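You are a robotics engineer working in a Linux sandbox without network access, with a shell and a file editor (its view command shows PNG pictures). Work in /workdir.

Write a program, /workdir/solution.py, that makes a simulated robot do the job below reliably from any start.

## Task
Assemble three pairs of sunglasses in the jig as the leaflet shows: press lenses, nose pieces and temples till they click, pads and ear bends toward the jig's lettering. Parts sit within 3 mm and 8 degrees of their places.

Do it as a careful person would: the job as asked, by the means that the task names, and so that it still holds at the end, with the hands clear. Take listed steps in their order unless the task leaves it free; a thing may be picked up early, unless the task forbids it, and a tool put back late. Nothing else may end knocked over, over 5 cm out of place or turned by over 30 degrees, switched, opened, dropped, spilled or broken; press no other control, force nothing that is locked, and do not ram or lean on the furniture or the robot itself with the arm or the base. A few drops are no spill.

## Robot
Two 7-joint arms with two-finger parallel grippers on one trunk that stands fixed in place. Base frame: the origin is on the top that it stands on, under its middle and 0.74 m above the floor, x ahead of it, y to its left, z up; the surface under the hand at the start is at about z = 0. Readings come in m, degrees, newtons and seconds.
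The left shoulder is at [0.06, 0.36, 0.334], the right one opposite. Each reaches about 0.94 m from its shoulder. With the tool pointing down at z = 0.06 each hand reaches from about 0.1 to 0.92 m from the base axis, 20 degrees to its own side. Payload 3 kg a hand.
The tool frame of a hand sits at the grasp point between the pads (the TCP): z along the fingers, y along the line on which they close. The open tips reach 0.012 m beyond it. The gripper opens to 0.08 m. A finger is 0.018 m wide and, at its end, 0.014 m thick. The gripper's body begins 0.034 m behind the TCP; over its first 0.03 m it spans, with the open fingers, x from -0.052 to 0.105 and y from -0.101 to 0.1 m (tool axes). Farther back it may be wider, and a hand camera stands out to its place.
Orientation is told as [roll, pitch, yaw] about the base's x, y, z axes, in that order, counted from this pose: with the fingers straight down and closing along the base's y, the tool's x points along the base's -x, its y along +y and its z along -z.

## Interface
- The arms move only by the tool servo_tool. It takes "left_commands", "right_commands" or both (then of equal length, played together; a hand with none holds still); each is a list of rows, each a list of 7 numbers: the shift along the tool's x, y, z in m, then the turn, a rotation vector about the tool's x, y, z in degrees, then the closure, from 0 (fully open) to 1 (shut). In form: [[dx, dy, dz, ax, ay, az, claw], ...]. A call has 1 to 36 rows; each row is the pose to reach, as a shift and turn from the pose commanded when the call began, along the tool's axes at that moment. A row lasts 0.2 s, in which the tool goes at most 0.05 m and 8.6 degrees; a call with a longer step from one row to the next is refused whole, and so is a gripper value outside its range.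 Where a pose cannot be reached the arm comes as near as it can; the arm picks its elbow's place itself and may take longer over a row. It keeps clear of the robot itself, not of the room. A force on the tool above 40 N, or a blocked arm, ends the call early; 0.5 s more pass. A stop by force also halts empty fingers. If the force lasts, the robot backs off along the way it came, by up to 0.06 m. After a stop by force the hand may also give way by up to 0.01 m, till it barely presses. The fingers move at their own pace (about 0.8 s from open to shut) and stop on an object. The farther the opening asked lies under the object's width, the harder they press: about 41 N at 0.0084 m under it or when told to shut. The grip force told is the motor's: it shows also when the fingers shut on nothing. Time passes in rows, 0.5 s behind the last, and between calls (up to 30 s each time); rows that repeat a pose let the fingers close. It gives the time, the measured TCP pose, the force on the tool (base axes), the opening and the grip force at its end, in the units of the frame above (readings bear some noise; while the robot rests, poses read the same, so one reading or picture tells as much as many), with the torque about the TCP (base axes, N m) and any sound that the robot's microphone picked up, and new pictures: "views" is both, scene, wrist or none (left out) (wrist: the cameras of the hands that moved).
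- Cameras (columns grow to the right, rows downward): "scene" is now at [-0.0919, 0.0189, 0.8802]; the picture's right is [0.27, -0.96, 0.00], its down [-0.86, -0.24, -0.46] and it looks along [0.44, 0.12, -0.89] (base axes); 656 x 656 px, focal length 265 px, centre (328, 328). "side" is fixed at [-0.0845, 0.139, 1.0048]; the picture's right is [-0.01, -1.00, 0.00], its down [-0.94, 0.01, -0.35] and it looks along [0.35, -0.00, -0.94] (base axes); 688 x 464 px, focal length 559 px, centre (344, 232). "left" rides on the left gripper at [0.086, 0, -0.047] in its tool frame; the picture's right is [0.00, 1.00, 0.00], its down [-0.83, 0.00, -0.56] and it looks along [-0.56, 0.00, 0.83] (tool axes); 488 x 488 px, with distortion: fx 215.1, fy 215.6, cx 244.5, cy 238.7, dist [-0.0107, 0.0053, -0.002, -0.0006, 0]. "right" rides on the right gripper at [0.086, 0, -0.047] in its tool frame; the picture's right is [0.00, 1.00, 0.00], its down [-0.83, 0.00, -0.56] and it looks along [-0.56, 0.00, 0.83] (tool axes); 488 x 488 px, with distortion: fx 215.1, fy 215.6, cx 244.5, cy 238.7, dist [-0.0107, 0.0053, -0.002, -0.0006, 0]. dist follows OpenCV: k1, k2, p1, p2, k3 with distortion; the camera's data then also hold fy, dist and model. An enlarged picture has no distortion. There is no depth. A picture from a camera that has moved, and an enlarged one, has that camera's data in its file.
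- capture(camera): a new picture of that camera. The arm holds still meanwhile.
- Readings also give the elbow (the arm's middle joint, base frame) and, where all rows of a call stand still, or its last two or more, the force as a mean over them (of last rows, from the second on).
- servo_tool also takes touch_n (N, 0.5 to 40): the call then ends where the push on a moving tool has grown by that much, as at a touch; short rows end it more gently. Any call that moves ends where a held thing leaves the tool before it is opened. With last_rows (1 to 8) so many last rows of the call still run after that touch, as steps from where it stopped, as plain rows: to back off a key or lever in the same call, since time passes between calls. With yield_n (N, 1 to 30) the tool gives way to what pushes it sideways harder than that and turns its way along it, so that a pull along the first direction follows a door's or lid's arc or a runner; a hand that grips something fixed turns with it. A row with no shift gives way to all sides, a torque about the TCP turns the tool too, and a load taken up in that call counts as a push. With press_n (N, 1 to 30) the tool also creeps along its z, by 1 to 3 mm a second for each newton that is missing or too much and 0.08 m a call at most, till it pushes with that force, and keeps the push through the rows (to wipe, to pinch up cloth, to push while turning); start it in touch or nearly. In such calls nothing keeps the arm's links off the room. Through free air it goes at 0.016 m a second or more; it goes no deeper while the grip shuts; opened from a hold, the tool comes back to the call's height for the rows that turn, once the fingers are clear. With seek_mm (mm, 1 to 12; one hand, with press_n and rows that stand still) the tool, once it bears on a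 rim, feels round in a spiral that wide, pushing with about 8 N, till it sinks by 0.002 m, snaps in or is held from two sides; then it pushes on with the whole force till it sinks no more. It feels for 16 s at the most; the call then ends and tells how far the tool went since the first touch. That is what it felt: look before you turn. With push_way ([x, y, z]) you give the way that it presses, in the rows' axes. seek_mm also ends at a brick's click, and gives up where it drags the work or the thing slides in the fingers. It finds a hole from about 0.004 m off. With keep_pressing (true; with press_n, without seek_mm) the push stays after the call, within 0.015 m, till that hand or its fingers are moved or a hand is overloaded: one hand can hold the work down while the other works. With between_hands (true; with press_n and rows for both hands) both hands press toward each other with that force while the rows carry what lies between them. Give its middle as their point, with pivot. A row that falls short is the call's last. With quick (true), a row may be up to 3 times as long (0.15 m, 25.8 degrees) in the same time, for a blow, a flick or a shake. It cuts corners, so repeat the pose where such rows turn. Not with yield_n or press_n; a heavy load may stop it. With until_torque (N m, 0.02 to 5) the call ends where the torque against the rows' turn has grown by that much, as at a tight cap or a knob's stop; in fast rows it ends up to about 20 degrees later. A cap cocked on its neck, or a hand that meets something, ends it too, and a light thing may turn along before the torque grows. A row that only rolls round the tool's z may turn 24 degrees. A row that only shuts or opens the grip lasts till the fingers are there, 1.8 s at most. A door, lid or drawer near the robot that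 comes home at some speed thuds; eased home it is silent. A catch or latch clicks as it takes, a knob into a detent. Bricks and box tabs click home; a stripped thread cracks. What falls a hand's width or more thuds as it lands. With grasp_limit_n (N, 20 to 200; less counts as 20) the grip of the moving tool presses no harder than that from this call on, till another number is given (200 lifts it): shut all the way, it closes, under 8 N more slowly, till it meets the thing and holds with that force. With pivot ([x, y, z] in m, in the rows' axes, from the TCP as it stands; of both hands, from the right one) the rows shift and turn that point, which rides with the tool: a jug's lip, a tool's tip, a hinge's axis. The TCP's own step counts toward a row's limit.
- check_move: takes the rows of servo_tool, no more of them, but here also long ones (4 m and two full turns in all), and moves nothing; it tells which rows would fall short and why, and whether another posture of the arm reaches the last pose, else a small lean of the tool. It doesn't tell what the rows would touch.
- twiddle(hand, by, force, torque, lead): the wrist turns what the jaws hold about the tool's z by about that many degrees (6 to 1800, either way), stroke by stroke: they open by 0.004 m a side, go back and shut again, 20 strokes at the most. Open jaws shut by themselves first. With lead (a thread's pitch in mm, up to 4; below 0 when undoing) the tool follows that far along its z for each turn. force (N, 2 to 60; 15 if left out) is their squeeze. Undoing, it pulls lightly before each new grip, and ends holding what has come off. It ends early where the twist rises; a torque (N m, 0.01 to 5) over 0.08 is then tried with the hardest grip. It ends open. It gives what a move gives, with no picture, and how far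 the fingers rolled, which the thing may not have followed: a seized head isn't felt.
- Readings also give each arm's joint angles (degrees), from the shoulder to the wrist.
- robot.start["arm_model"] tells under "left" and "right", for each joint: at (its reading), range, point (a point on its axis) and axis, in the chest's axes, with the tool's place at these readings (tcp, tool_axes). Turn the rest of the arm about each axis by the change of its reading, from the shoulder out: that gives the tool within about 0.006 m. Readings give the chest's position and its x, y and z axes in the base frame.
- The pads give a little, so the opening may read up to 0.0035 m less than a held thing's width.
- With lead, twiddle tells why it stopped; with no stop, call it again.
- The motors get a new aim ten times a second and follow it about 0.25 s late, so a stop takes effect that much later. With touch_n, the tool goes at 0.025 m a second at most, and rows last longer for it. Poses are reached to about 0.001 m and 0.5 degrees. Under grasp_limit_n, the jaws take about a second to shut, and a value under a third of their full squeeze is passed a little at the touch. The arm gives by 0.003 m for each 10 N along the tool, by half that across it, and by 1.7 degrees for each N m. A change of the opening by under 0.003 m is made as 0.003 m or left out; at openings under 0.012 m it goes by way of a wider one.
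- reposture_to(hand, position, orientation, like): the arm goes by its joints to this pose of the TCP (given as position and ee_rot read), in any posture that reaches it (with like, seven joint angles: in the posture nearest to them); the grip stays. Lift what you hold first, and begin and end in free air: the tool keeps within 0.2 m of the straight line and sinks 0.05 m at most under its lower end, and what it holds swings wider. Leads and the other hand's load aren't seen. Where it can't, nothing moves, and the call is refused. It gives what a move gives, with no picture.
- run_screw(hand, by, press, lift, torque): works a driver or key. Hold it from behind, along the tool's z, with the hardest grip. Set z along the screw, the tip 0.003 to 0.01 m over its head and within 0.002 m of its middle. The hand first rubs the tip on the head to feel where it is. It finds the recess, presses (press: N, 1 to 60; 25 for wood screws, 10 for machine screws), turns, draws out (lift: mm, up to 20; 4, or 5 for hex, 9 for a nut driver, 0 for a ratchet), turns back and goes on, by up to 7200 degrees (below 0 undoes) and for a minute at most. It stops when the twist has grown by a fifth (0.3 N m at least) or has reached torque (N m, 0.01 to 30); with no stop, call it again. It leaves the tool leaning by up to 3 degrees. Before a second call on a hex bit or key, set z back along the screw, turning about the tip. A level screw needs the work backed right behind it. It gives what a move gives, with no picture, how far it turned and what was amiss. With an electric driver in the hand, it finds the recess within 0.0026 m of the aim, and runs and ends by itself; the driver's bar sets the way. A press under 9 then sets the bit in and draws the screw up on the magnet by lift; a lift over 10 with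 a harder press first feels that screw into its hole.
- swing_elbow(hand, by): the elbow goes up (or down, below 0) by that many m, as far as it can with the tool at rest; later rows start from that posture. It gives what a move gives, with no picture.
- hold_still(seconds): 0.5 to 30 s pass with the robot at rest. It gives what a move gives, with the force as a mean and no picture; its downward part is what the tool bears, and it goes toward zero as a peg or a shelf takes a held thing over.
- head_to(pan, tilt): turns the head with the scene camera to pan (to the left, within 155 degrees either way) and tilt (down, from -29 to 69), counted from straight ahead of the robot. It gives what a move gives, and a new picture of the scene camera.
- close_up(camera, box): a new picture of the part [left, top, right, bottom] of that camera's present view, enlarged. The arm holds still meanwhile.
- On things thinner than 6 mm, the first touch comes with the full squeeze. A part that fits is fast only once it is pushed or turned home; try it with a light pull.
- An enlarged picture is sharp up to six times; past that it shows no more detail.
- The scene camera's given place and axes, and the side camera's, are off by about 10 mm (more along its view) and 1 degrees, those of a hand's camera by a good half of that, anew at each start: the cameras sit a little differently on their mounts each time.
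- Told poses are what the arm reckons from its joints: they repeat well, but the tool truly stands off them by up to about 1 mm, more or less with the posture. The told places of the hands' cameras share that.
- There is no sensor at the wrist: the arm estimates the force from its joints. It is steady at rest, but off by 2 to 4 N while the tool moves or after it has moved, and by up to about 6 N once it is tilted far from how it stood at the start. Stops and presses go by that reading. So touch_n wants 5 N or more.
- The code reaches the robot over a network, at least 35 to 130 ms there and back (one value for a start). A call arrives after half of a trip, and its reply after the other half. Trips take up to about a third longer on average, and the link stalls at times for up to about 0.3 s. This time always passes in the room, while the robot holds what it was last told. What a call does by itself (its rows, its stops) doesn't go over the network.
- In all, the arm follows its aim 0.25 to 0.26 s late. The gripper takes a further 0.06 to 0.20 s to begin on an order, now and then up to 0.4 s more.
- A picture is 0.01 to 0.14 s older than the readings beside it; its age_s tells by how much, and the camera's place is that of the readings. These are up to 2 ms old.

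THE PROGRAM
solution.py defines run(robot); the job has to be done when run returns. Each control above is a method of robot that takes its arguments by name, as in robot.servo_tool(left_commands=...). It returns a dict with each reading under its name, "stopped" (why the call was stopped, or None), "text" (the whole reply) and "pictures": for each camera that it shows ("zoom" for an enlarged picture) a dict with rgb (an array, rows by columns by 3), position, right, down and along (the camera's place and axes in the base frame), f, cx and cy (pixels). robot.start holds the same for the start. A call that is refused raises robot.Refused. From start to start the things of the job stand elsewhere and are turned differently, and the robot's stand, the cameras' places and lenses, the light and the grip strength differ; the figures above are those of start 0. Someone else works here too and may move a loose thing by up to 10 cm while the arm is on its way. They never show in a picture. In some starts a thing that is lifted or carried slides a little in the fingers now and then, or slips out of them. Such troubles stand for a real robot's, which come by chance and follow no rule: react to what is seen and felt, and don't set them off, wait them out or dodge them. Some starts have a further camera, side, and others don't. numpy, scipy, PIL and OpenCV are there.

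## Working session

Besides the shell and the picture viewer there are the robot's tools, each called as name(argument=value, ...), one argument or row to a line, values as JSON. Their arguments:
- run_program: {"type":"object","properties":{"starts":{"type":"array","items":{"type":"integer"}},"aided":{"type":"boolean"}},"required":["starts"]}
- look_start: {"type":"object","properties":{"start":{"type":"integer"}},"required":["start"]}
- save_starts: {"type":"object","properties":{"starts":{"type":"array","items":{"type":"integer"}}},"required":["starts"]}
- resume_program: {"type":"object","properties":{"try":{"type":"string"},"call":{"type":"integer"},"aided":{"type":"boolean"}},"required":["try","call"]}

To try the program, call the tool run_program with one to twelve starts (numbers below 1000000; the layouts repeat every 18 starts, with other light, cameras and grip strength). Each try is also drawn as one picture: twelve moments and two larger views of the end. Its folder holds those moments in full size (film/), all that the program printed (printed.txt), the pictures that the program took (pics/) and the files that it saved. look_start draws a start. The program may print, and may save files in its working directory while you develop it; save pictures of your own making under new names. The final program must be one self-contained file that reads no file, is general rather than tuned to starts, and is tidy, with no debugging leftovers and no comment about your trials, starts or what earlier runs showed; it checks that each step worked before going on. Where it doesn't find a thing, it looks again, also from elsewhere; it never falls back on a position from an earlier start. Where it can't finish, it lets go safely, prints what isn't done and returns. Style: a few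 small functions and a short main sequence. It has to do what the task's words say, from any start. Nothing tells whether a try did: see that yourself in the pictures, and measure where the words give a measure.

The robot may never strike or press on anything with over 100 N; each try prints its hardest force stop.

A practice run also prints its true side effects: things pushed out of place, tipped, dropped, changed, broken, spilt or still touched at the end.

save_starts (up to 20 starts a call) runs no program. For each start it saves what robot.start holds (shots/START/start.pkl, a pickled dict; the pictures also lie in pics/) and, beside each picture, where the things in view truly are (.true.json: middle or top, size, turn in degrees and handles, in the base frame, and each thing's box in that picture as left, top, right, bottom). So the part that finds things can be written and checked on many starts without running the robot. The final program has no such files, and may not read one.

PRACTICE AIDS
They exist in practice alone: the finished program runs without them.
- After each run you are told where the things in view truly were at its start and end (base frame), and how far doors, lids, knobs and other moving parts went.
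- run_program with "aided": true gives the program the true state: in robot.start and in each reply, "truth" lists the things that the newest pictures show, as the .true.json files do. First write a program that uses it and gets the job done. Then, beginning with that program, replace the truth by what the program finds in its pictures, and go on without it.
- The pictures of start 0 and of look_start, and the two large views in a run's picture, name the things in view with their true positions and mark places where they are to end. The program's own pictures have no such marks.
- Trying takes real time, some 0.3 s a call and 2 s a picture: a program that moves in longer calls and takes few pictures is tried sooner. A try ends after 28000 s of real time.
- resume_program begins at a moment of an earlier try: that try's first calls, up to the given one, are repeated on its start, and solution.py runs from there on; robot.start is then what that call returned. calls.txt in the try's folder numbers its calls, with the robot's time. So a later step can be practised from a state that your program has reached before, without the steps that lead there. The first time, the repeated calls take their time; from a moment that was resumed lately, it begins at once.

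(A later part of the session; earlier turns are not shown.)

```bash
cd /workdir && cat src/60_plan.py src/70_cell.py
```

```text
# ---------------------------------------------------------------- planning

Stop = namedtuple('Stop', 'arm pose hover joints')
CORNERS = np.indices((2, 2, 2)).reshape(3, -1).T
PALM = np.vstack([low + CORNERS[1::2] * (high - low) for low, high in hand_boxes(0, 0)[:5]])
KNUCKLES, BERTH = ((0, -62, -70), (0, 62, -70)), 141.5     # the robot keeps these that far from its feet's axes


def clearance(poses, boxes, obstacles, cap=15):
    """For each pose of some boxes, their distance from the table and from obstacle points, up to a cap."""
    room = np.full(len(poses), float(cap))
    for low, high in boxes:
        corners = apply(poses, low + CORNERS * (high - low)).reshape(len(poses), 8, 3)
        room = np.minimum(room, corners[:, :, 2].min(1))
        near = obstacles
        for axis in (2, 1, 0):
            near = near[(near[:, axis] > corners[..., axis].min() - cap) & (near[:, axis] < corners[..., axis].max() + cap)]
        if len(near):
            beyond = np.abs(apply(shift(*-(low + high) / 2) @ inv(poses), near)) - (high - low) / 2
            room = np.minimum(room, (norm(np.maximum(beyond, 0), axis=2) + np.minimum(beyond.max(2), 0)).min(1))
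    return room


def relief(things):
    """A function that tells how far points lie above the table, or above some (shape, pose) pairs on it."""
    heights = np.zeros((2000, 2000), np.float32)
    triangles = np.vstack([apply(pose, shape.triangles) for shape, pose in things])
    for corners in triangles[np.argsort(triangles[:, :, 2].mean(1))]:
        cv2.fillConvexPoly(heights, np.int32(corners[:, :2] + 1000.5), corners[:, 2].mean())
    heights = cv2.erode(heights, np.ones((5, 5)))
    return lambda points: points[..., 2] - sample(heights, points[..., :2] + 1000)


class Room:
    """The free room round one arm, among obstacle points."""

    def __init__(self, arm, obstacles):
        self.arm, self.points = arm, obstacles
        self.tall = KDTree(obstacles[(obstacles[:, 2] > 23) & (norm(obstacles[:, :2] - arm.base, axis=1) > 105)])

    def around_arm(self, joints):
        """For each row of joint angles, the distance of the elbow, forearm and wrist from everything."""
        bones = self.arm.chain.bones(joints)[:, 5:]
        beside = np.hypot(norm(bones[:, :, :2] - self.arm.base * (1, -1), axis=2), np.maximum(bones[:, :, 2] - 400, 0))
        return np.min([bones[:, :, 2] - 25, beside - 102, self.tall.query(bones, distance_upper_bound=80)[0]], (0, 2)) - 58

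    def around_hand(self, poses, cap=15):
        """For each tool pose, the distance of the hand as it is now, with its load, from everything."""
        arm = self.arm
        room = clearance(poses, hand_boxes(arm.width, arm.width), self.points, cap)
        if arm.held:
            room = np.minimum(room, clearance(poses @ inv(arm.grip.pose), arm.held.kind.box, self.points, cap))
        return room

    def along(self, path):
        """For each row of joint angles, the distances of the hand with its load and of the arm from everything."""
        pieces = np.array_split(self.arm.chain.forward(path)[0], len(path) // 10 + 1)
        return np.c_[np.concatenate([self.around_hand(poses) for poses in pieces]), self.around_arm(path)]

    def posture(self, pose, hover, joints_before):
        """The cheapest (cost, Stop) that lets the arm go straight between a hover pose and a pose."""
        chain = self.arm.chain
        high = chain.postures(hover) if norm(place(pose) - chain.points[0]) < 1000 else []
        if not len(high):
            return None
        low, usable = chain.solve(pose, high)
        room = self.around_arm(np.vstack([high, low])).reshape(2, -1).min(0)
        usable &= (np.abs(high - low).max(1) < 40) & (room > 0) & (np.maximum(np.abs(high), np.abs(low))[:, 2] < 47)
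        costs = (chain.strain(high) + chain.strain(low)) / 2 + np.abs(high - joints_before).max(1) / 300
        costs = np.where(usable, costs + np.maximum(0, 1 - room / 20), np.inf)
        return (costs.min(), Stop(self.arm, pose, hover, high[costs.argmin()])) if usable.any() else None

    def approach(self, pose, hand, joints_before, load=None, load_pose=None):
        """The cheapest (cost, Stop) for coming straight down to a pose with the boxes of a hand and of its load."""
        points = self.points[norm(self.points[:, :2] - place(pose)[:2], axis=1) < 240]
        if clearance(pose[None], hand, points, 1)[0] < .2:
            return None
        line = frame(np.outer(np.arange(8, 210, 8), UP))
        way = room = clearance(line @ pose, hand, points)
        if load is not None:
            way = np.minimum(way, clearance(line @ load_pose, load, points[points[:, 2] > max(35, place(pose)[2] - 20)]))
            room = np.minimum(room, clearance(line @ load_pose, load, points))
        room = np.where(np.minimum.accumulate(way) > .2, room, 0)[4:]
        heights = np.nonzero(room > np.clip(room.max() - 1, 5, 12))[0] + 4
        offer = self.posture(pose, line[heights[0]] @ pose, joints_before) if len(heights) else None
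        snugness = 2 - clearance(shift(z=2) @ pose[None], hand, points, 2)[0]
        return offer and (offer[0] + heights[0] / 15 + 1.2 * snugness, offer[1])


def cheapest(options, price, enough=4):
    """Prices (estimate, option) pairs, the most hopeful first. Returns the best (cost, result), or None."""
    offers = []
    for estimate, option in sorted(options, key=first):
        if len(offers) >= enough or estimate >= min(map(first, offers), default=np.inf):
            break
        if offer := price(*option):
            offers.append((estimate + offer[0], offer[1]))
    return min(offers, key=first, default=None)


def reach_estimate(arm, poses):
    """A rough cost of tool poses, from their lean, their distances from the shoulders and the failures near them."""
    bases, ends = arm.base * [(1, 1), (1, -1)], apply(poses, KNUCKLES)
    own, other = (norm(place(poses)[..., :2] - base, axis=-1) for base in bases)
    clear = np.all([(norm(ends[..., :2] - base, axis=-1) > BERTH) | (ends[..., 2] > 450) for base in bases], (0, -1))
    failures = sum((norm(place(poses - old), axis=-1) < 30) & (norm((poses - old)[..., :3, :3], axis=(-2, -1)) < .4)
                   for old in arm.failures)
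    awkward = np.maximum(0, 330 - own) / 50 + np.maximum(0, own - 680) / 80 + np.maximum(0, 300 - other) / 100
    lean = angle(-poses[..., :3, 2], UP)
    usable = clear & (lean < 82) & (lowest(poses, PALM) > 0) & (failures < 2)
    return np.where(usable, lean / 25 + awkward + 3 * failures, np.inf)


def waypoints(route, step):
    """The postures along a route after its first, at most a step apart in each joint but the last."""
    counts = np.ceil(np.abs(np.diff(route, axis=0) * ([1] * 6 + [.6])).max(1) / step + 1e-9).astype(int)
    return np.vstack([np.linspace(a, b, count + 1)[1:] for a, b, count in zip(route, route[1:], counts)])


def stepping_stones(arm, goal):
    """Yields postures to go by on the way to a goal, the plainest first: the way it came is one."""
    def lifted(joints, height):
        pose = arm.chain.forward(joints[None])[0][0]
        return arm.chain.solve(shift(z=max(0, height - pose[2, 3])) @ pose, joints[None], 8)[0][0]

    for height in (100, 160, 230, 320, 420):
        yield from (lifted(joints, height) for joints in (arm.joints, goal, (arm.joints + goal) / 2))
    yield from arm.trail
    for _ in range(300):
        blend = rng.dirichlet((.5, .5, .2)) @ (arm.joints, goal, arm.parked) + rng.normal(size=7) * rng.uniform(3, 25)
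        yield lifted(np.clip(blend, arm.chain.low, arm.chain.high), rng.uniform(50, 400))


def find_route(room, goal, plain=True):
    """A list of postures that leads clear of everything from the arm's present one to a goal, or None."""
    def clear(a, b):
        return all((room.along(waypoints([a, b], step)) > need).all() for step in (8, 1.5))

    start = room.arm.joints
    need = np.minimum(room.along(np.array([start, goal])).min(0) - 3, 10)
    if plain and clear(start, goal):
        return [start, goal]
    trees = [[start]], [[goal]]
    for stone in islice(stepping_stones(room.arm, goal), 0 if plain else 15, None):
        nearest = [sorted(tree, key=lambda path: norm(path[-1] - stone) + 40 * len(path))[:3] for tree in trees]
        links = [next((path + [stone] for path in paths if clear(path[-1], stone)), None) for paths in nearest]
        if all(links):
            return links[0] + links[1][-2::-1]
        for tree, link in zip(trees, links):
            tree += [link] if link else []
    return None


def travel(stop, room):
    """Takes the arm to the stop's hover pose by a way that is clear of the obstacles."""
    for plain in (True, False, False):
        route = find_route(room, stop.joints, plain)
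        if route and all(stop.arm.swing(joints) for joints in waypoints(route, 45)[:-1]):
            if stop.arm.swing(stop.joints, stop.hover):
                stop.arm.trail = [*route[-2::-1], *stop.arm.trail][:12]
                return
    stop.arm.failures.append(stop.pose)
    raise Mishap(f'the {stop.arm.name} arm found no way')


# ---------------------------------------------------------------- looking about

POLE = Shape(solid(lathe(-20, 0, [(75, 0), (75, 900)]))).cloud(15)
SPOTS = [(x, y, 14) for y in range(-375, 376, 150) for x in (-200, -50, 100)]
SPOTS += [(250, y, 14) for y in (375, 225, -225, -375)] + [(x, 510, 14) for x in (-200, -50, 100, 250)]
SPOTS += [(-330, y, 14) for y in range(-375, 511, 150)]


class Cell:
    """The two arms, and what is known of the things before them. One arm works while the other is parked."""

    def __init__(self, robot):
        self.arms = [Arm(robot, name) for name in ('left', 'right')]
        self.arm, self.jig, self.leaflet, self.heights = None, None, None, None
        self.fixtures, self.parts = np.zeros((0, 3)), []

    def room(self, arm, passed=None):
        """The room that an arm has, once the other one has made way if it can."""
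        clouds, other = [part.cloud() for part in self.parts if part not in (passed, arm.held)], self.other(arm)
        body = other.body(other.parked if other is self.arm and other.held in (None, passed) else other.joints)
        return Room(arm, np.vstack([self.fixtures, POLE, *clouds, arm.foot, body]))

    def other(self, arm):
        return self.arms[arm is self.arms[0]]

    def blockers(self, passed=None):
        """The tall things that may hide something, as (shape, pose) pairs."""
        temples = [(part.kind.shape, part.pose) for part in self.parts
                   if part.stands() and part not in (passed, self.arm.held)]
        return [(LEAFLET, self.jig @ self.leaflet), (HOLDERS, self.jig), *temples]

    def park(self, arm):
        travel(Stop(arm, arm.parking, arm.parking, arm.parked), self.room(arm))

    def go(self, stop):
        if self.arm and stop.arm is not self.arm:
            self.park(self.arm)
        self.arm = stop.arm
        travel(stop, self.room(stop.arm))

    def switch_cost(self, arm):
        return 0 if arm is self.arm else 1.5

    def viewpoint(self, point, radius, distance, slant=0, heading=None, unlike=(), arms=None, turning=150):
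        """A stop from which a camera sees a ball: at about a slant and a heading, and unlike some pictures."""
        options, room = [], cache(self.room)
        for arm, yaw, pitch, aside in product(arms or self.arms, yaws(45), (-15, 0, 17, 34), (0, -17, -34)):
            attitude = yaw @ turn('y', pitch) @ DOWN
            camera = attitude @ arm.camera @ arm.mount
            sight = (camera @ turn('x', -aside))[:3, 2]
            pose = frame(point - distance * sight - place(camera)) @ attitude
            if abs(aside) + np.degrees(np.arctan(radius / distance)) < 47:
                cost = sum(8 * np.exp(-(angle(sight, point - place(other.camera)) / 25) ** 2) for other in unlike)
                cost += abs(angle(-sight, UP) - slant) / 20 + norm(twist(inv(arm.pose) @ pose)[3:]) / turning
                cost += 0 if heading is None else angle(sight * (1, 1, 0), heading) / 30 - 4 * sight[2]
                options.append((cost + reach_estimate(arm, pose) + self.switch_cost(arm), (arm, pose)))

        def price(arm, pose):
            return room(arm).around_hand(pose[None], 30)[0] > 25 and room(arm).posture(pose, pose, arm.joints)

        if offer := cheapest(options, price):
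            return offer[1]
        if distance < 450:
            return self.viewpoint(point, radius, 1.25 * distance, slant, heading, unlike, arms, turning)
        raise Mishap('no camera can be brought to a place')

    def look(self, point, radius, distance, passed=None, **wishes):
        """Brings a camera to a ball and takes a picture of it. A view that cannot be reached gives way to another."""
        try:
            self.go(self.viewpoint(point, radius, distance, **wishes))
        except Mishap:
            self.go(self.viewpoint(point, radius, distance, **wishes))
        return self.arm.snap(point, radius, self.blockers(passed))

    def glance(self, point, radius, line):
        """A picture of a ball along a level line, taken by the idle arm while the working one stays."""
        arm = self.other(self.arm)
        heading = line * np.sign(line[:2] @ (point[:2] - arm.base))
        try:
            travel(self.viewpoint(point, radius, 340, 50, heading, arms=[arm]), self.room(arm))
            return arm.snap(point, radius, [*self.blockers(), self.arm.outline()])
        finally:
            self.park(arm)

    def set_jig(self, pose):
        self.jig, self.heights = pose, relief([(STATION, pose)])
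        cloud = np.vstack([STATION.cloud(3), HOLDERS.cloud(3), SURROUNDINGS.cloud(15), apply(self.leaflet, LEAFLET.cloud(6))])
        self.fixtures = apply(pose, cloud[cloud[:, 2] > 1])

    def find_station(self):
        """Finds the jig with its trays, and the leaflet behind it, in views from high up."""
        pictures, found = [], []
        for y in (100, -100, 300, -300):
            point = np.array([430, y, 10])
            self.go(self.viewpoint(point, 500, 550))
            pictures.append(self.arm.snap())
            for pose in matches(STATION, (0, 9), yaws(4), pictures[-1], point, 350, 4)[:3]:
                pose = fit(STATION, pose, pictures[-1:], (6, 6, 6, 1, 1, 2, 6), 2)
                found.append((support(STATION, pose, pictures[-1], 2), pose))
            mark, pose = max(found, key=first)
            if mark > .45 and y < 0:
                break
        if mark < .3:
            raise Mishap('the jig was not found')
        sheets = [fit(SHEET, pose @ shift(x, y), pictures, (8, 15, .1, .1, .1, 3, 0), 2, np.eye(4))
                  for x, y in product((145, 170), range(-140, 141, 35))]
        sheet = max(sheets, key=lambda sheet: sum(support(SHEET, sheet, picture, 2) for picture in pictures))
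        self.leaflet = level(inv(pose) @ sheet, 0)
        self.set_jig(level(pose, 0))
        self.parts = [Part(TEMPLE['cream'], self.jig @ slot, 0) for slot in RACK]

    def calibrate(self, arm):
        """Finds how a hand's camera truly sits, from views of the jig and of the fingers."""
        pictures, views, greys = [], [], []
        while len(views) < 6 and len(pictures) < 9:
            pictures.append(self.look(place(self.jig), 175, 290, slant=30, unlike=pictures, arms=[arm]))
            pose = fit(JIG, self.jig, pictures[-1:], (8, 8, 8, 1, 1, 1, 4), .8)
            pose = polish(JIG, pose, pictures[-1:], (10, 10, 10, 3, 3, 3, 0), .55)
            if support(JIG, pose, pictures[-1], .55) > .5:
                views.append((pictures[-1].camera, pose))
                greys.append(np.median(skin_colours(NESTS, pose, pictures[-1]), 0))
        if len(views) < 4:
            raise Mishap(f'the {arm.name} camera does not show the jig')
        mount, _ = solve_mount(self.jig, views, [])
        arm.jaws(30)
        picture, fingers = arm.snap(place(arm.pose), 30), Shape(*finger_solids(30))
        picture.camera, picture.blockers = inv(arm.pose) @ picture.camera, []
        pose = fit(fingers, picture.camera @ inv(picture.camera @ mount), [picture], (1, 1, 1, 1, 1, 1, 0), .2)
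        pose = polish(fingers, pose, [picture], (5, 5, 5, 2, 2, 2, 0), .15)
        arm.mount, jig = solve_mount(self.jig, views, [(picture.camera, pose)])
        arm.grey = np.median(greys, 0)
        arm.jaws(80)
        self.set_jig(jig)

    def read_rack(self):
        """Tells which temples stand in the rack."""
        middle, pictures = apply(self.jig, HOLDERS.middle + (0, 10, 60))[0], []
        for _ in range(2):
            pictures.append(self.look(middle, 150, 320, slant=45, unlike=pictures))
            pictures[-1].blockers = pictures[-1].blockers[:3]
        self.parts = [part for part in self.parts if part.seat or not part.stands()]
        for slot in RACK:
            pose = fit(TEMPLE['cream'].shape, self.jig @ slot, pictures, (.4, .4, .3, .7, .7, .7, 0), .6, np.eye(4))
            part = max((Part(kind, pose, merit(kind, pose, pictures)) for kind in TEMPLE.values()), key=lambda part: part.merit)
            if part.merit > part.kind.sure / 2:
                self.parts.append(part)

    def is_known(self, found, passed=None, within=10):
        return any(part.kind is found.kind and part is not passed and norm(part.middle() - found.middle()) < within
                   for part in self.parts)

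    def buries(self, part):
        """Tells whether a part would stick in the jig, a tray or the leaflet."""
        x, y, z = apply(inv(self.jig @ self.leaflet), part.cloud()).T
        return np.quantile(self.heights(part.cloud()), .1) < -4.5 or np.mean((abs(y) < 215) & (x > .58 * z)) > .3

    def inspect(self, part):
        """Measures a lying part from two sides. Tells whether it was there."""
        kind, middle, pictures = part.kind, part.middle(), []
        for _ in range(2):
            pictures.append(self.look(middle, kind.shape.radius + 22, 170 + kind.shape.radius, part,
                                      slant=15, unlike=pictures, turning=40 if pictures else 150))
        if kind in LENS.values() and norm(middle - place(self.jig)) < 150:
            pictures += [silhouette(picture, kind.tint) for picture in pictures]
        found = sightings(kind, pictures, middle, 20, 1, [part.pose])
        found = [new for new in found if new.merit > kind.sure and not self.is_known(new, part) and not self.buries(new)]
        if found:
            gap = self.heights(found[0].cloud()).min()
            part.pose, part.merit = shift(z=-max(gap, -1.5) * (gap < 2.5)) @ found[0].pose, found[0].merit
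        return bool(found)

    def missing(self):
        known = [part.kind for part in self.parts if not part.is_doubtful()]
        return [kind for kind in KINDS if known.count(kind) < kind.count]

    def scan(self, spot):
        """Looks for the missing parts round a spot, and more closely at those that are unclear or tilted."""
        picture = self.look(spot, 165, 380)
        for kind in self.missing():
            doubted = []
            for part in sightings(kind, [picture], spot, 80, kind.count):
                fresh = all(norm(part.middle() - middle) > 15 for middle in doubted) and not self.is_known(part)
                if fresh and part.merit > .6 * kind.sure and kind in self.missing():
                    doubted.append(part.middle())
                    plain = part.merit > 1.4 * kind.sure and abs(part.pose[2, 2]) > .95 and not self.buries(part)
                    if plain and not self.is_known(part, within=40) or self.inspect(part):
                        self.parts.append(part)

    def search(self, near=None, stray=45):
        """Looks over the table, from near a point on, until all parts are known."""
        if set(self.missing()) & set(TEMPLE.values()):
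            self.read_rack()
        spots = apply(self.jig @ shift(*rng.uniform(-stray, stray, 2)), SPOTS)
        for spot in spots if near is None else spots[np.argsort(norm(spots - near, axis=1))]:
            if self.missing() and spot[0] > 0:
                with suppress(Mishap):
                    self.scan(spot)

    def prepare(self):
        for arm in self.arms:
            arm.rise(450)
        for arm in self.arms:
            self.park(arm)
        self.find_station()
        for arm in sorted(self.arms, key=self.switch_cost):
            self.calibrate(arm)
        self.search(stray=0)
        for part in self.parts:
            part.may_have_tumbled = False
```

```bash
cd /workdir && cat src/40_parts.py src/50_arm.py
```

```text
# ---------------------------------------------------------------- the parts and their grips

Grip = namedtuple('Grip', 'pose opening width cost rough', defaults=[False])
Seat = namedtuple('Seat', 'kind colour place')
TILTS = range(-40, 41, 10)


def tip_drop(tilt):
    """How far the rounded fingertips reach below the middle of the pads when the hand leans."""
    sine, cosine = np.sin(np.radians(abs(tilt))), np.cos(np.radians(tilt))
    return max(x * sine + z * cosine for x, z in ((5.5, 9), (7.9, 7.6), (8.8, 5.7)))


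def grips(tips, opening, width, cost=0, tilts=TILTS):
    """Grips that close along the y of a frame, with the fingertips just down to its origin."""
    return [Grip(tips @ shift(z=tip_drop(tilt)) @ turn('y', tilt) @ turn('z', flip) @ DOWN @ shift(z=-3),
                 opening, width, cost + abs(tilt) / 40) for tilt in tilts for flip in (0, 180)]


def yaws(step, stop=360, rest=np.eye(4)):
    return list(turns('z', range(0, stop, step)) @ rest)


def tilted(attitudes, tilts, asides):
    """Four groups of attitudes that are tilted, toward the four sides."""
    return [[turn('yz', tilt, way + aside) @ turn('z', -way - aside) @ attitude
             for tilt, aside, attitude in product(tilts, asides, attitudes)] for way in range(0, 360, 90)]


@dataclass(eq=False)
class Kind:
    """A sort of part."""
    name: str
    count: int
    shape: Shape
    tint: tuple
    attitudes: list                 # groups of ways in which it may lie
    grips: list
    twins: tuple = (np.eye(4),)     # turns that leave it the same
    flips: tuple = (np.eye(4),)     # turns that only leave it looking the same
    rests: tuple = (np.eye(4),)     # how it can be laid down
    leans: tuple = (0,)             # how far from level it may come to its seat
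    grain: float = .45              # mm a pixel for fitting
    sure: float = .27               # the merit from which a sighting counts
    force: float = 22               # of the grip
    slack: float = 3                # how far above a grip the fingers may stop
    leeway: float = 2.5             # how far the jaws may close on it as it settles between them
    gap: float = 3.5                # how far above its seat it may touch

    def __post_init__(self):
        self.cloud = self.shape.cloud(2)
        self.hull = self.cloud[ConvexHull(self.cloud).vertices]
        self.box = np.array([[self.cloud.min(0), self.cloud.max(0)]])


class Part:
    def __init__(self, kind, pose, merit):
        self.kind, self.pose, self.merit, self.seat, self.tries = kind, pose, merit, None, 0
        self.may_have_tumbled, self.was_held = True, False

    def middle(self):
        return apply(self.pose, self.kind.shape.middle)[0]

    def cloud(self):
        return apply(self.pose, self.kind.cloud)

    def stands(self):
        return np.ptp(self.cloud()[:, 2]) > 125

    def is_doubtful(self):
        """A part that has defied several tries to grip it may be a mistaken sighting."""
        return not self.seat and not self.was_held and self.tries % 5 == 4

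    def may_be_flipped(self):
        return self.may_have_tumbled and self.kind in LENS.values()

    def rough_grips(self):
        """Grips across the part as it lies, from all sides. They serve to move it but may let it turn."""
        found = []
        for yaw in yaws(10, 180):
            points = apply(inv(yaw), self.cloud())
            sides = [points[np.abs(points[:, 1] - end(points[:, 1])) < .7] for end in (np.min, np.max)]
            a, b = (side.mean(0) for side in sides)
            if (np.abs(b - a) < (13, 60, 5)).all() and np.ptp(np.vstack(sides)[:, 0]) < 45:
                for depth in (.3, 1, 3):
                    aside = rng.uniform(-4, 4) * (self.tries > 2)
                    tips = inv(self.pose) @ yaw @ shift(*(a + b) / 2) @ shift(aside, 0, -abs(b[2] - a[2]) / 2 - depth)
                    found += grips(tips, b[1] - a[1] + 9, b[1] - a[1], 4 + abs(b[0] - a[0]) / 8 - depth / 4,
                                   (-54, -46, -35, -24, -12, 0, 12, 24, 35, 46, 54))
        return [grip._replace(rough=True) for grip in found]


def front_kind(colour, tint):
    lens = LENSES[colour]
    bridge = 23.2 if colour == 'black' else 27.5
    choices = grips(shift(z=1.2), 52, bridge) + grips(shift(z=2.8), 52, bridge, 1.5)
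    for side in (-1, 1):
        choices += grips(shift(0, 33 * side, 1.5) @ turn('z', 90), 2 * lens[0] + 18, 2 * lens[0] + 7, 2.5)
        choices += grips(shift(8, 67 * side, 6) @ turn('z', 90), 24, 12, 3.5)
        inner, outer = (oval(0, 33 * side, 1.2, *lens, offset, 12) for offset in (-1.3, 4))
        for a, b in zip(inner, outer):
            if abs(a[0]) > 1:
                heading = np.degrees(np.arctan2(a[0] - b[0], b[1] - a[1]))
                choices += grips(frame((a + b) / 2) @ turn('z', heading), 15, 5, 4, range(-40, 41, 20))
    choices += [grip._replace(pose=shift(z=6.4) @ turn('x', 180) @ grip.pose) for grip in choices if grip.width > 20]
    rests = [np.eye(4), turn('yx', 11, 180)]
    return Kind(f'{colour} front', 1, front_shape(lens), tint, [yaws(5, rest=rest) for rest in rests], choices,
                rests=rests, leeway=6, gap=2.5)


def lens_kind(colour, name, tint):
    half_x, half_y, _ = LENSES[colour]
    choices = grips(shift(z=-.5), 2 * half_y + 12, 2 * half_y - 1, 2)
    for aside, height, cost in ((0, -.5, 0), (0, .6, 3), (-4, .3, 4), (4, .3, 4)):
        choices += grips(shift(0, aside, height) @ turn('z', 90), 2 * half_x + 12, 2 * half_x - 1, cost)
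    flat, flips = yaws(180 if half_x == half_y else 30, 180), [np.eye(4), shift(z=2) @ turn('x', 180)]
    return Kind(f'{name} lens', 2, lens_shape(LENSES[colour]), tint, [flat, *tilted(flat, (30, 55), (-30, 0, 30))], choices,
                twins=yaws(20 if half_x == half_y else 180), flips=flips, rests=flips, leans=(0, -6, 6),
                sure=.36, slack=1.5, gap=7)


def nose_kind():
    choices, flips = [], [np.eye(4), turn('x', 180)]
    for side in (-1, 1):
        across = turn('z', -17.6 * side) @ shift(-8, -4.05 * side)
        choices += grips(across @ shift(z=-2.8), 30, 19) + grips(across, 26, 19, 1.5)
    sideways = turn('zx', -17.6, 90)
    attitudes = [yaws(15), yaws(15, rest=sideways) + yaws(20, rest=turn('y', -90)), *tilted(yaws(15), [30], [0])]
    return Kind('nose piece', 3, nose_shape(), ((.25, .02, -.01), (.35, .08, .08)), attitudes, choices,
                flips=flips, rests=[*flips, *sideways @ flips], grain=.23, sure=.24)


def temple_kind(colour, tint):
    choices = [grip for x, z, cost in ((-4, 94, 0), (-8, 101, .5), (-12.5, 107, 1))
               for grip in grips(shift(x, 0, z), 22, 4.5, cost, range(-50, 51, 10))]
    for roll, (z, width, cost) in product(range(0, 360, 90), ((80, 6.2, 4), (62, 6.9, 4.5), (44, 8, 5))):
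        across, height = (width, 4.5) if roll % 180 else (4.5, width)
        choices += grips(shift(z=z) @ turn('yz', 90, roll) @ shift(z=.8 - height / 2), 20, across, cost)
    attitudes = [yaws(4, rest=turn('yzx', 12, roll, 90)) for roll in range(0, 360, 45)]
    return Kind(f'{colour} temple', 2, temple_shape(), tint, attitudes, choices,
                rests=[*turns('x', (90, -90)), *turns('y', (-60, 60))], sure=.2, force=200, gap=4)


FRONT = {'cream': front_kind('cream', ((-.08, .08, -.16), (.4, .1, .1))),
         'red': front_kind('red', ((-1.1, 1.05, -.08), (.5, .35, .2))),
         'black': front_kind('black', ((-1.6, .1, -.1), (.5, .2, .2)))}
TEMPLE = {'cream': temple_kind('cream', ((-.25, .12, -.2), (.4, .08, .09))),
          'red': temple_kind('red', ((-1.2, .95, -.22), (.5, .35, .22))),
          'black': temple_kind('black', ((-1.55, .2, -.25), (.5, .18, .25)))}
LENS = {'cream': lens_kind('cream', 'blue', ((-.8, -.25, .7), (.45, .3, .35))),
        'red': lens_kind('red', 'brown', ((-1.15, .5, -.55), (.45, .2, .28))),
        'black': lens_kind('black', 'green', ((-1, -.45, -.4), (.45, .25, .25)))}
NOSE = nose_kind()
KINDS = [*FRONT.values(), *LENS.values(), NOSE, *TEMPLE.values()]
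STEPS = [[Seat(FRONT[c], c, (row, 0, 13)) for c, row in ROWS.items()],
         [Seat(LENS[c], c, (row, y, 15.6)) for c, row in ROWS.items() for y in (-33, 33)],
         [Seat(NOSE, c, (row + 8, 0, 23.8)) for c, row in ROWS.items()],
         [Seat(TEMPLE[c], c, (row + 8, y, 25.4)) for c, row in ROWS.items() for y in (-66.5, 66.5)]]


def merit(kind, pose, pictures):
    """From 0 to 1, how well the pictures show a part of this kind at a pose."""
    marks = []
    for picture in pictures:
        colours = skin_colours(kind.shape, pose, picture)
        suits = likeness(colours, picture.grey, kind.tint).sum() / max(len(colours), 10)
        marks.append(support(kind.shape, pose, picture, max(kind.grain, .35)) * suits ** .5)
    return np.prod(marks) ** (1 / len(marks))


def sightings(kind, pictures, point, reach, count, guesses=()):
    """The likeliest parts of a kind within reach of a point, the best first."""
    shape, seeds, found = kind.shape, [(pose, pictures) for pose in guesses], []
    for picture, attitudes in product(pictures, kind.attitudes):
        rough = matches(shape, kind.tint, attitudes, picture, np.r_[point[:2], 14], reach, 4 * kind.grain)
        views = sorted(pictures, key=lambda other: other is not picture)
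        seeds += [(pose, views) for pose in rough[:count + 6] if picture.shows(apply(pose, shape.middle))[0]][:count]
    for (pose, views), tilt in product(seeds, (1.5, 15)):
        if likeness(skin_colours(shape, pose, views[0]), views[0].grey, kind.tint).sum() > 10:
            pose = fit(shape, pose, views, (2, 2, 2, tilt, tilt, 8, 7), max(kind.grain, .35))
            way_up = guesses[0][:3, 2] if guesses else UP
            pose = max(pose @ kind.flips, key=lambda flipped: flipped[:3, 2] @ way_up)
            lies_flat = np.abs(pose[2, :3]).max() > .998
            found.append(Part(kind, pose, merit(kind, pose, pictures) * (1 if lies_flat else .92)))
    return sorted(found, key=lambda part: -part.merit)

# ---------------------------------------------------------------- the arms

class Mishap(Exception):
    """A step did not go as meant."""


class Gone(Mishap):
    """A part is no longer where it was."""

    def __init__(self, part, how):
        super().__init__(f'a {part.kind.name} {how}')
        self.part = part


class Chain:
    """The kinematics of one arm."""

    def __init__(self, start, name):
        model = start['arm_model'][name]
        chest = frame(np.multiply(start['chest position'], 1000), np.transpose(start['chest axes']))
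        self.points = apply(chest, np.multiply(model['point'], 1000))
        self.axes = unit(model['axis'] @ chest[:3, :3].T)
        self.tool = chest @ frame(np.multiply(model['tcp'], 1000), np.transpose(model['tool_axes']))
        self.rest = np.array(model['at'])
        self.low, self.high = np.transpose(model['range']) + [[4], [-4]]
        self.low[1] = -60       # the arm is not to swing back, where nothing is known of the room

    def forward(self, joints):
        """For rows of joint angles: the tool's poses, and points on and directions of the joints' axes."""
        turns = Rotation.from_rotvec((self.axes * (joints - self.rest)[:, :, None]).reshape(-1, 3), degrees=True)
        axes, offset, points, ways = np.eye(3)[None].repeat(len(joints), 0), 0, [], []
        for point, axis, rotation in zip(self.points, self.axes, turns.as_matrix().reshape(-1, 7, 3, 3).swapaxes(0, 1)):
            points.append(axes @ point + offset)
            ways.append(axes @ axis)
            axes = axes @ rotation
            offset = points[-1] - axes @ point
        return frame(offset, axes) @ self.tool, np.stack(points, 1), np.stack(ways, 1)

    def solve(self, pose, joints, rounds=30):
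        """Moves rows of joint angles toward a tool pose. Returns them, and which of them reach it."""
        for _ in range(rounds):
            tools, points, ways = self.forward(joints)
            angles = Rotation.from_matrix(pose[:3, :3] @ tools[:, :3, :3].swapaxes(1, 2)).as_rotvec()
            errors = np.c_[place(pose) - place(tools), 200 * angles]
            if np.abs(errors).max() < .5:
                break
            effects = np.concatenate([np.cross(ways, place(tools)[:, None] - points), 200 * ways], 2)
            weights = np.tile([1, 1, .3, 1, 1, 1, 1], (len(joints), 1))
            for _ in range(2):
                weighted = effects * weights[:, :, None]
                pulls = np.linalg.solve(weighted.swapaxes(1, 2) @ effects + 100 * np.eye(6), errors[:, :, None])
                steps = np.degrees(weighted @ pulls)[:, :, 0]
                weights = np.where(np.where(steps < 0, joints <= self.low, joints >= self.high), .001, weights)
            joints = np.clip(joints + steps / np.maximum(1, np.abs(steps).max(1)[:, None] / 25), self.low, self.high)
        return joints, np.abs(errors).max(1) < 1

    def postures(self, pose):
        """Rows of joint angles that reach a tool pose."""
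        sign, (x, y, _) = self.axes[0, 2], place(pose) - self.points[0]
        bends = [(0, 0, 40), (25, 0, 40), (-25, 0, 40), (0, 70, 15), (0, -70, 15)]
        bends += [(elbow, wrist, -15) for elbow in (-30, 0, 30) for wrist in (-140, 140)]
        seeds = np.array([(sign * np.degrees(np.arctan2(y, x)), 10, a, 130, b, c, 0) for a, b, c in bends])
        roll = inv(self.forward(seeds)[0]) @ pose
        seeds[:, 6] = (sign * np.degrees(np.arctan2(roll[:, 1, 0] - roll[:, 0, 1], roll[:, 0, 0] + roll[:, 1, 1]))
                       + 225) % 360 - 225
        joints, reached = self.solve(pose, seeds)
        return joints[reached]

    def strain(self, joints):
        """How awkward postures are: twisted, or near the joints' ends."""
        room = np.minimum(joints - self.low, self.high - joints)
        return np.abs(joints[:, 4]) / 100 + np.abs(joints[:, 2]) / 60 + np.maximum(0, 1.5 - room / 8).sum(1)

    def bones(self, joints):
        """The middles of balls that fill the arm from the shoulder to the wrist, for rows of joint angles."""
        tools, points, ways = (np.swapaxes(array, 0, 1) for array in self.forward(joints))
        shoulder = [points[1] + side * ways[1] for side in (-70, 0, 70)]
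        elbow = [points[2], points[3] - 55 * ways[3], points[3] + 55 * ways[3]]
        forearm = np.linspace(points[3], points[4], 5)
        wrist = [*forearm[3:] - 72 * ways[5], points[6] - 107 * tools[:3, :, 2].T, points[6]]
        return np.stack([*shoulder, *np.linspace(points[1], points[2], 4)[1:-1], *elbow, *forearm, *wrist], 1)


def hand_boxes(narrow, wide):
    """The room that the hand takes with its jaws between two openings, as low and high corners in the tool frame."""
    boxes = [(-24, -105, -100, 24, 105, -32), (-36, -50, -110, 36, 50, -42), (-48, -48, -200, 48, 48, -97),
             (-56, -19, -88, -28, 19, -40), (30, -21, -103, 113, 21, -42)]
    for half, inner, outer, back, tip in ((5.5, 0, 14.5, 0, 12), (8.8, 0, 15, -7, 9.5), (10, 8, 21, -16, -6),
                                          (10.5, 13, 27, -37, -16)):
        near, far = narrow / 2 + inner, wide / 2 + outer
        boxes += [(-half, near, back, half, far, tip), (-half, -far, back, half, -near, tip)]
    return np.reshape(boxes, (-1, 2, 3))


@cache
def hand_cloud(narrow, wide, step):
    return Shape(*[box(*corners.T.ravel()) for corners in hand_boxes(narrow, wide)]).cloud(step)


BALL = 70 * unit(Shape(box(-1, 1, -1, 1, -1, 1)).cloud(.5))


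def camera_pose(shot):
    axes = Rotation.from_matrix(np.transpose([shot['right'], shot['down'], shot['along']])).as_matrix()
    return frame(np.multiply(shot['position'], 1000), axes)


class Arm:
    """One arm with its gripper and camera."""

    def __init__(self, robot, name):
        self.robot, self.name, self.chain = robot, name, Chain(robot.start, name)
        self.lens = robot.start['pictures'][name]
        self.mount, self.grey, self.claw, self.snapped = np.eye(4), 160, 0, False
        self.held, self.grip, self.failures, self.trail = None, None, [], []
        self.read(robot.start)
        self.aim, self.camera = self.pose, inv(self.pose) @ camera_pose(self.lens)
        self.base = self.chain.points[0, :2]
        self.foot = Shape(solid(lathe(*self.base, [(100, 0), (100, 20), (82, 50), (82, 420)], 40))).cloud(15)
        self.parking = shift(350, self.base[1], 700) @ DOWN
        postures = self.chain.postures(self.parking)
        self.parked = postures[self.chain.strain(postures).argmin()]

    def read(self, reply):
        position, angles = np.multiply(reply[f'{self.name}_position'], 1000), reply[f'{self.name}_ee_rot']
        self.pose, self.joints = frame(position) @ turn('xyz', *angles) @ DOWN, np.array(reply[f'{self.name}_joint angles'])
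        self.width, self.push = reply[f'{self.name}_gripper_width'] * 1000, reply[f'{self.name}_contact_force'][2]
        self.snapped |= 'snap' in reply['text']
        if self.held:
            self.held.pose = self.pose @ inv(self.grip.pose)
            if self.width < 1.2 or 'left the tool' in reply['text']:
                part, self.held, self.aim = self.held, None, self.pose
                raise Gone(part, 'slipped out of the fingers')
            if self.width < self.grip.width - (6 if self.grip.rough else self.held.kind.leeway):
                self.grip, self.aim = self.grip._replace(width=self.width, rough=True), self.pose
                raise Mishap(f'a {self.held.kind.name} has turned in the fingers')
        return reply

    def body(self, joints):
        """Points on the arm and its hand in a posture."""
        bones, tool = self.chain.bones(joints[None])[0], self.chain.forward(joints[None])[0][0]
        return np.vstack([self.foot, *bones[:, None] + BALL, apply(tool, hand_cloud(0, 80, 15))])

    def play(self, poses, **options):
        """Leads the tool through poses, one a row."""
        rows = np.c_[twist(inv(self.aim) @ np.array(poses)) / ([1000] * 3 + [1] * 3), np.full(len(poses), self.claw)]
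        reply = self.read(self.robot.servo_tool(**{f'{self.name}_commands': rows.tolist()}, **options))
        strayed = reply['stopped'] or norm(place(poses[-1]) - place(self.pose)) > 1.5
        self.aim = self.pose if strayed else poses[-1]
        return reply

    def glide(self, goal, step=12, **options):
        """Moves the tool in a straight line."""
        way = twist(inv(self.aim) @ goal)
        count = int(np.clip(np.ceil(max(norm(way[:3]) / step, norm(way[3:]) / 4)), 1, 35))
        return self.play([*self.aim @ untwist(np.linspace(0, way, count + 1)[1:]), goal], **options)

    def lower(self, goal):
        """Moves over a pose, then gently down to it or to a touch on the way. Returns how far above it the tool ends."""
        self.glide(shift(z=self.aim[2, 3] - goal[2, 3]) @ goal)
        if self.aim[2, 3] - goal[2, 3] < 25 or not self.glide(shift(z=18) @ goal, 4, touch_n=8)['stopped']:
            self.glide(goal, 1.2, touch_n=6)
        return self.pose[2, 3] - goal[2, 3]

    def rise(self, height):
        """Lifts the tool straight up to a height."""
        for _ in range(2):
            if self.pose[2, 3] < height - 3:
                self.glide(shift(z=height - self.aim[2, 3]) @ self.aim, 8)

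    def jaws(self, opening, **options):
        claw = float(np.clip(1 - opening / 80, 0, 1))
        if claw != self.claw or options:
            self.claw = claw
            self.play([self.aim] * 2, **options)

    def release(self, opening):
        """Slackens the grip before it opens, so that the pads do not flick a light part away."""
        self.held = None
        self.jaws(self.width)
        self.jaws(opening)

    def press(self):
        """Pushes down harder and harder, then eases off. Tells whether something snapped."""
        way = (-self.aim[2, :3]).tolist()
        pushes = [(0, dict(press_n=force, push_way=way)) for force in (12, 18, 24, 30)] + [(1.2, {}), (1, {}), (4, {})]
        for depth, options in pushes:
            if self.snapped or self.play([shift(z=-depth) @ self.aim] * 4, **options)['stopped']:
                break
        if self.push > 8:
            self.glide(shift(z=(self.push - 4) / 3) @ self.aim, 1.5)
        return self.snapped

    def swing(self, joints, pose=None, halve=True):
        """Goes by the joints to a posture, or leads the tool along the same way. Tells whether it got there."""
        pose = self.chain.forward(joints[None])[0][0] if pose is None else pose
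        try:
            reply = self.read(self.robot.reposture_to(hand=self.name, position=(place(pose) / 1000).tolist(),
                                                      orientation=roll_pitch_yaw(pose @ DOWN).tolist(), like=joints.tolist()))
            self.aim = self.pose if reply['stopped'] else pose
        except self.robot.Refused:
            if np.abs(joints - self.joints)[[2, 4]].max() > 30:
                return halve and self.swing((self.joints + joints) / 2, None, False) and self.swing(joints, pose, False)
            reply = self.play([*self.chain.forward(np.linspace(self.joints, joints, 31)[1:-1])[0], pose, pose])
        if reply['stopped']:
            self.failures.append(pose)
            raise Mishap(f'the {self.name} arm was stopped on its way')
        return norm(place(self.pose) - place(pose)) < 5

    def outline(self):
        """The hand as a (shape, pose) pair."""
        return Shape(*finger_solids(self.width), box(-21, 21, -102, 102, -100, -36)), self.pose

    def snap(self, point=None, radius=0, blockers=()):
        """An enlarged picture of what lies within a radius of a point, or of the whole view."""
        lens, size = self.lens, len(self.lens['rgb'])
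        corner, side = np.zeros(2), size
        if point is not None:
            local = apply(inv(self.pose @ self.camera @ self.mount), point)[0]
            side = np.clip(2 * lens['f'] * radius * norm(local) / local[2] ** 2, size / 6, size)
            corner = np.clip(local[:2] / local[2] * lens['f'] + (lens['cx'], lens['cy']) - side / 2, 0, size - side)
        shot = self.robot.close_up(camera=self.name, box=[int(v) for v in (*corner, *corner + side)])['pictures']['zoom']
        return Picture(shot['rgb'], camera_pose(shot) @ self.mount, shot['f'], np.array([shot['cx'], shot['cy']]) - .5,
                       self.grey, [self.outline(), *blockers])
```

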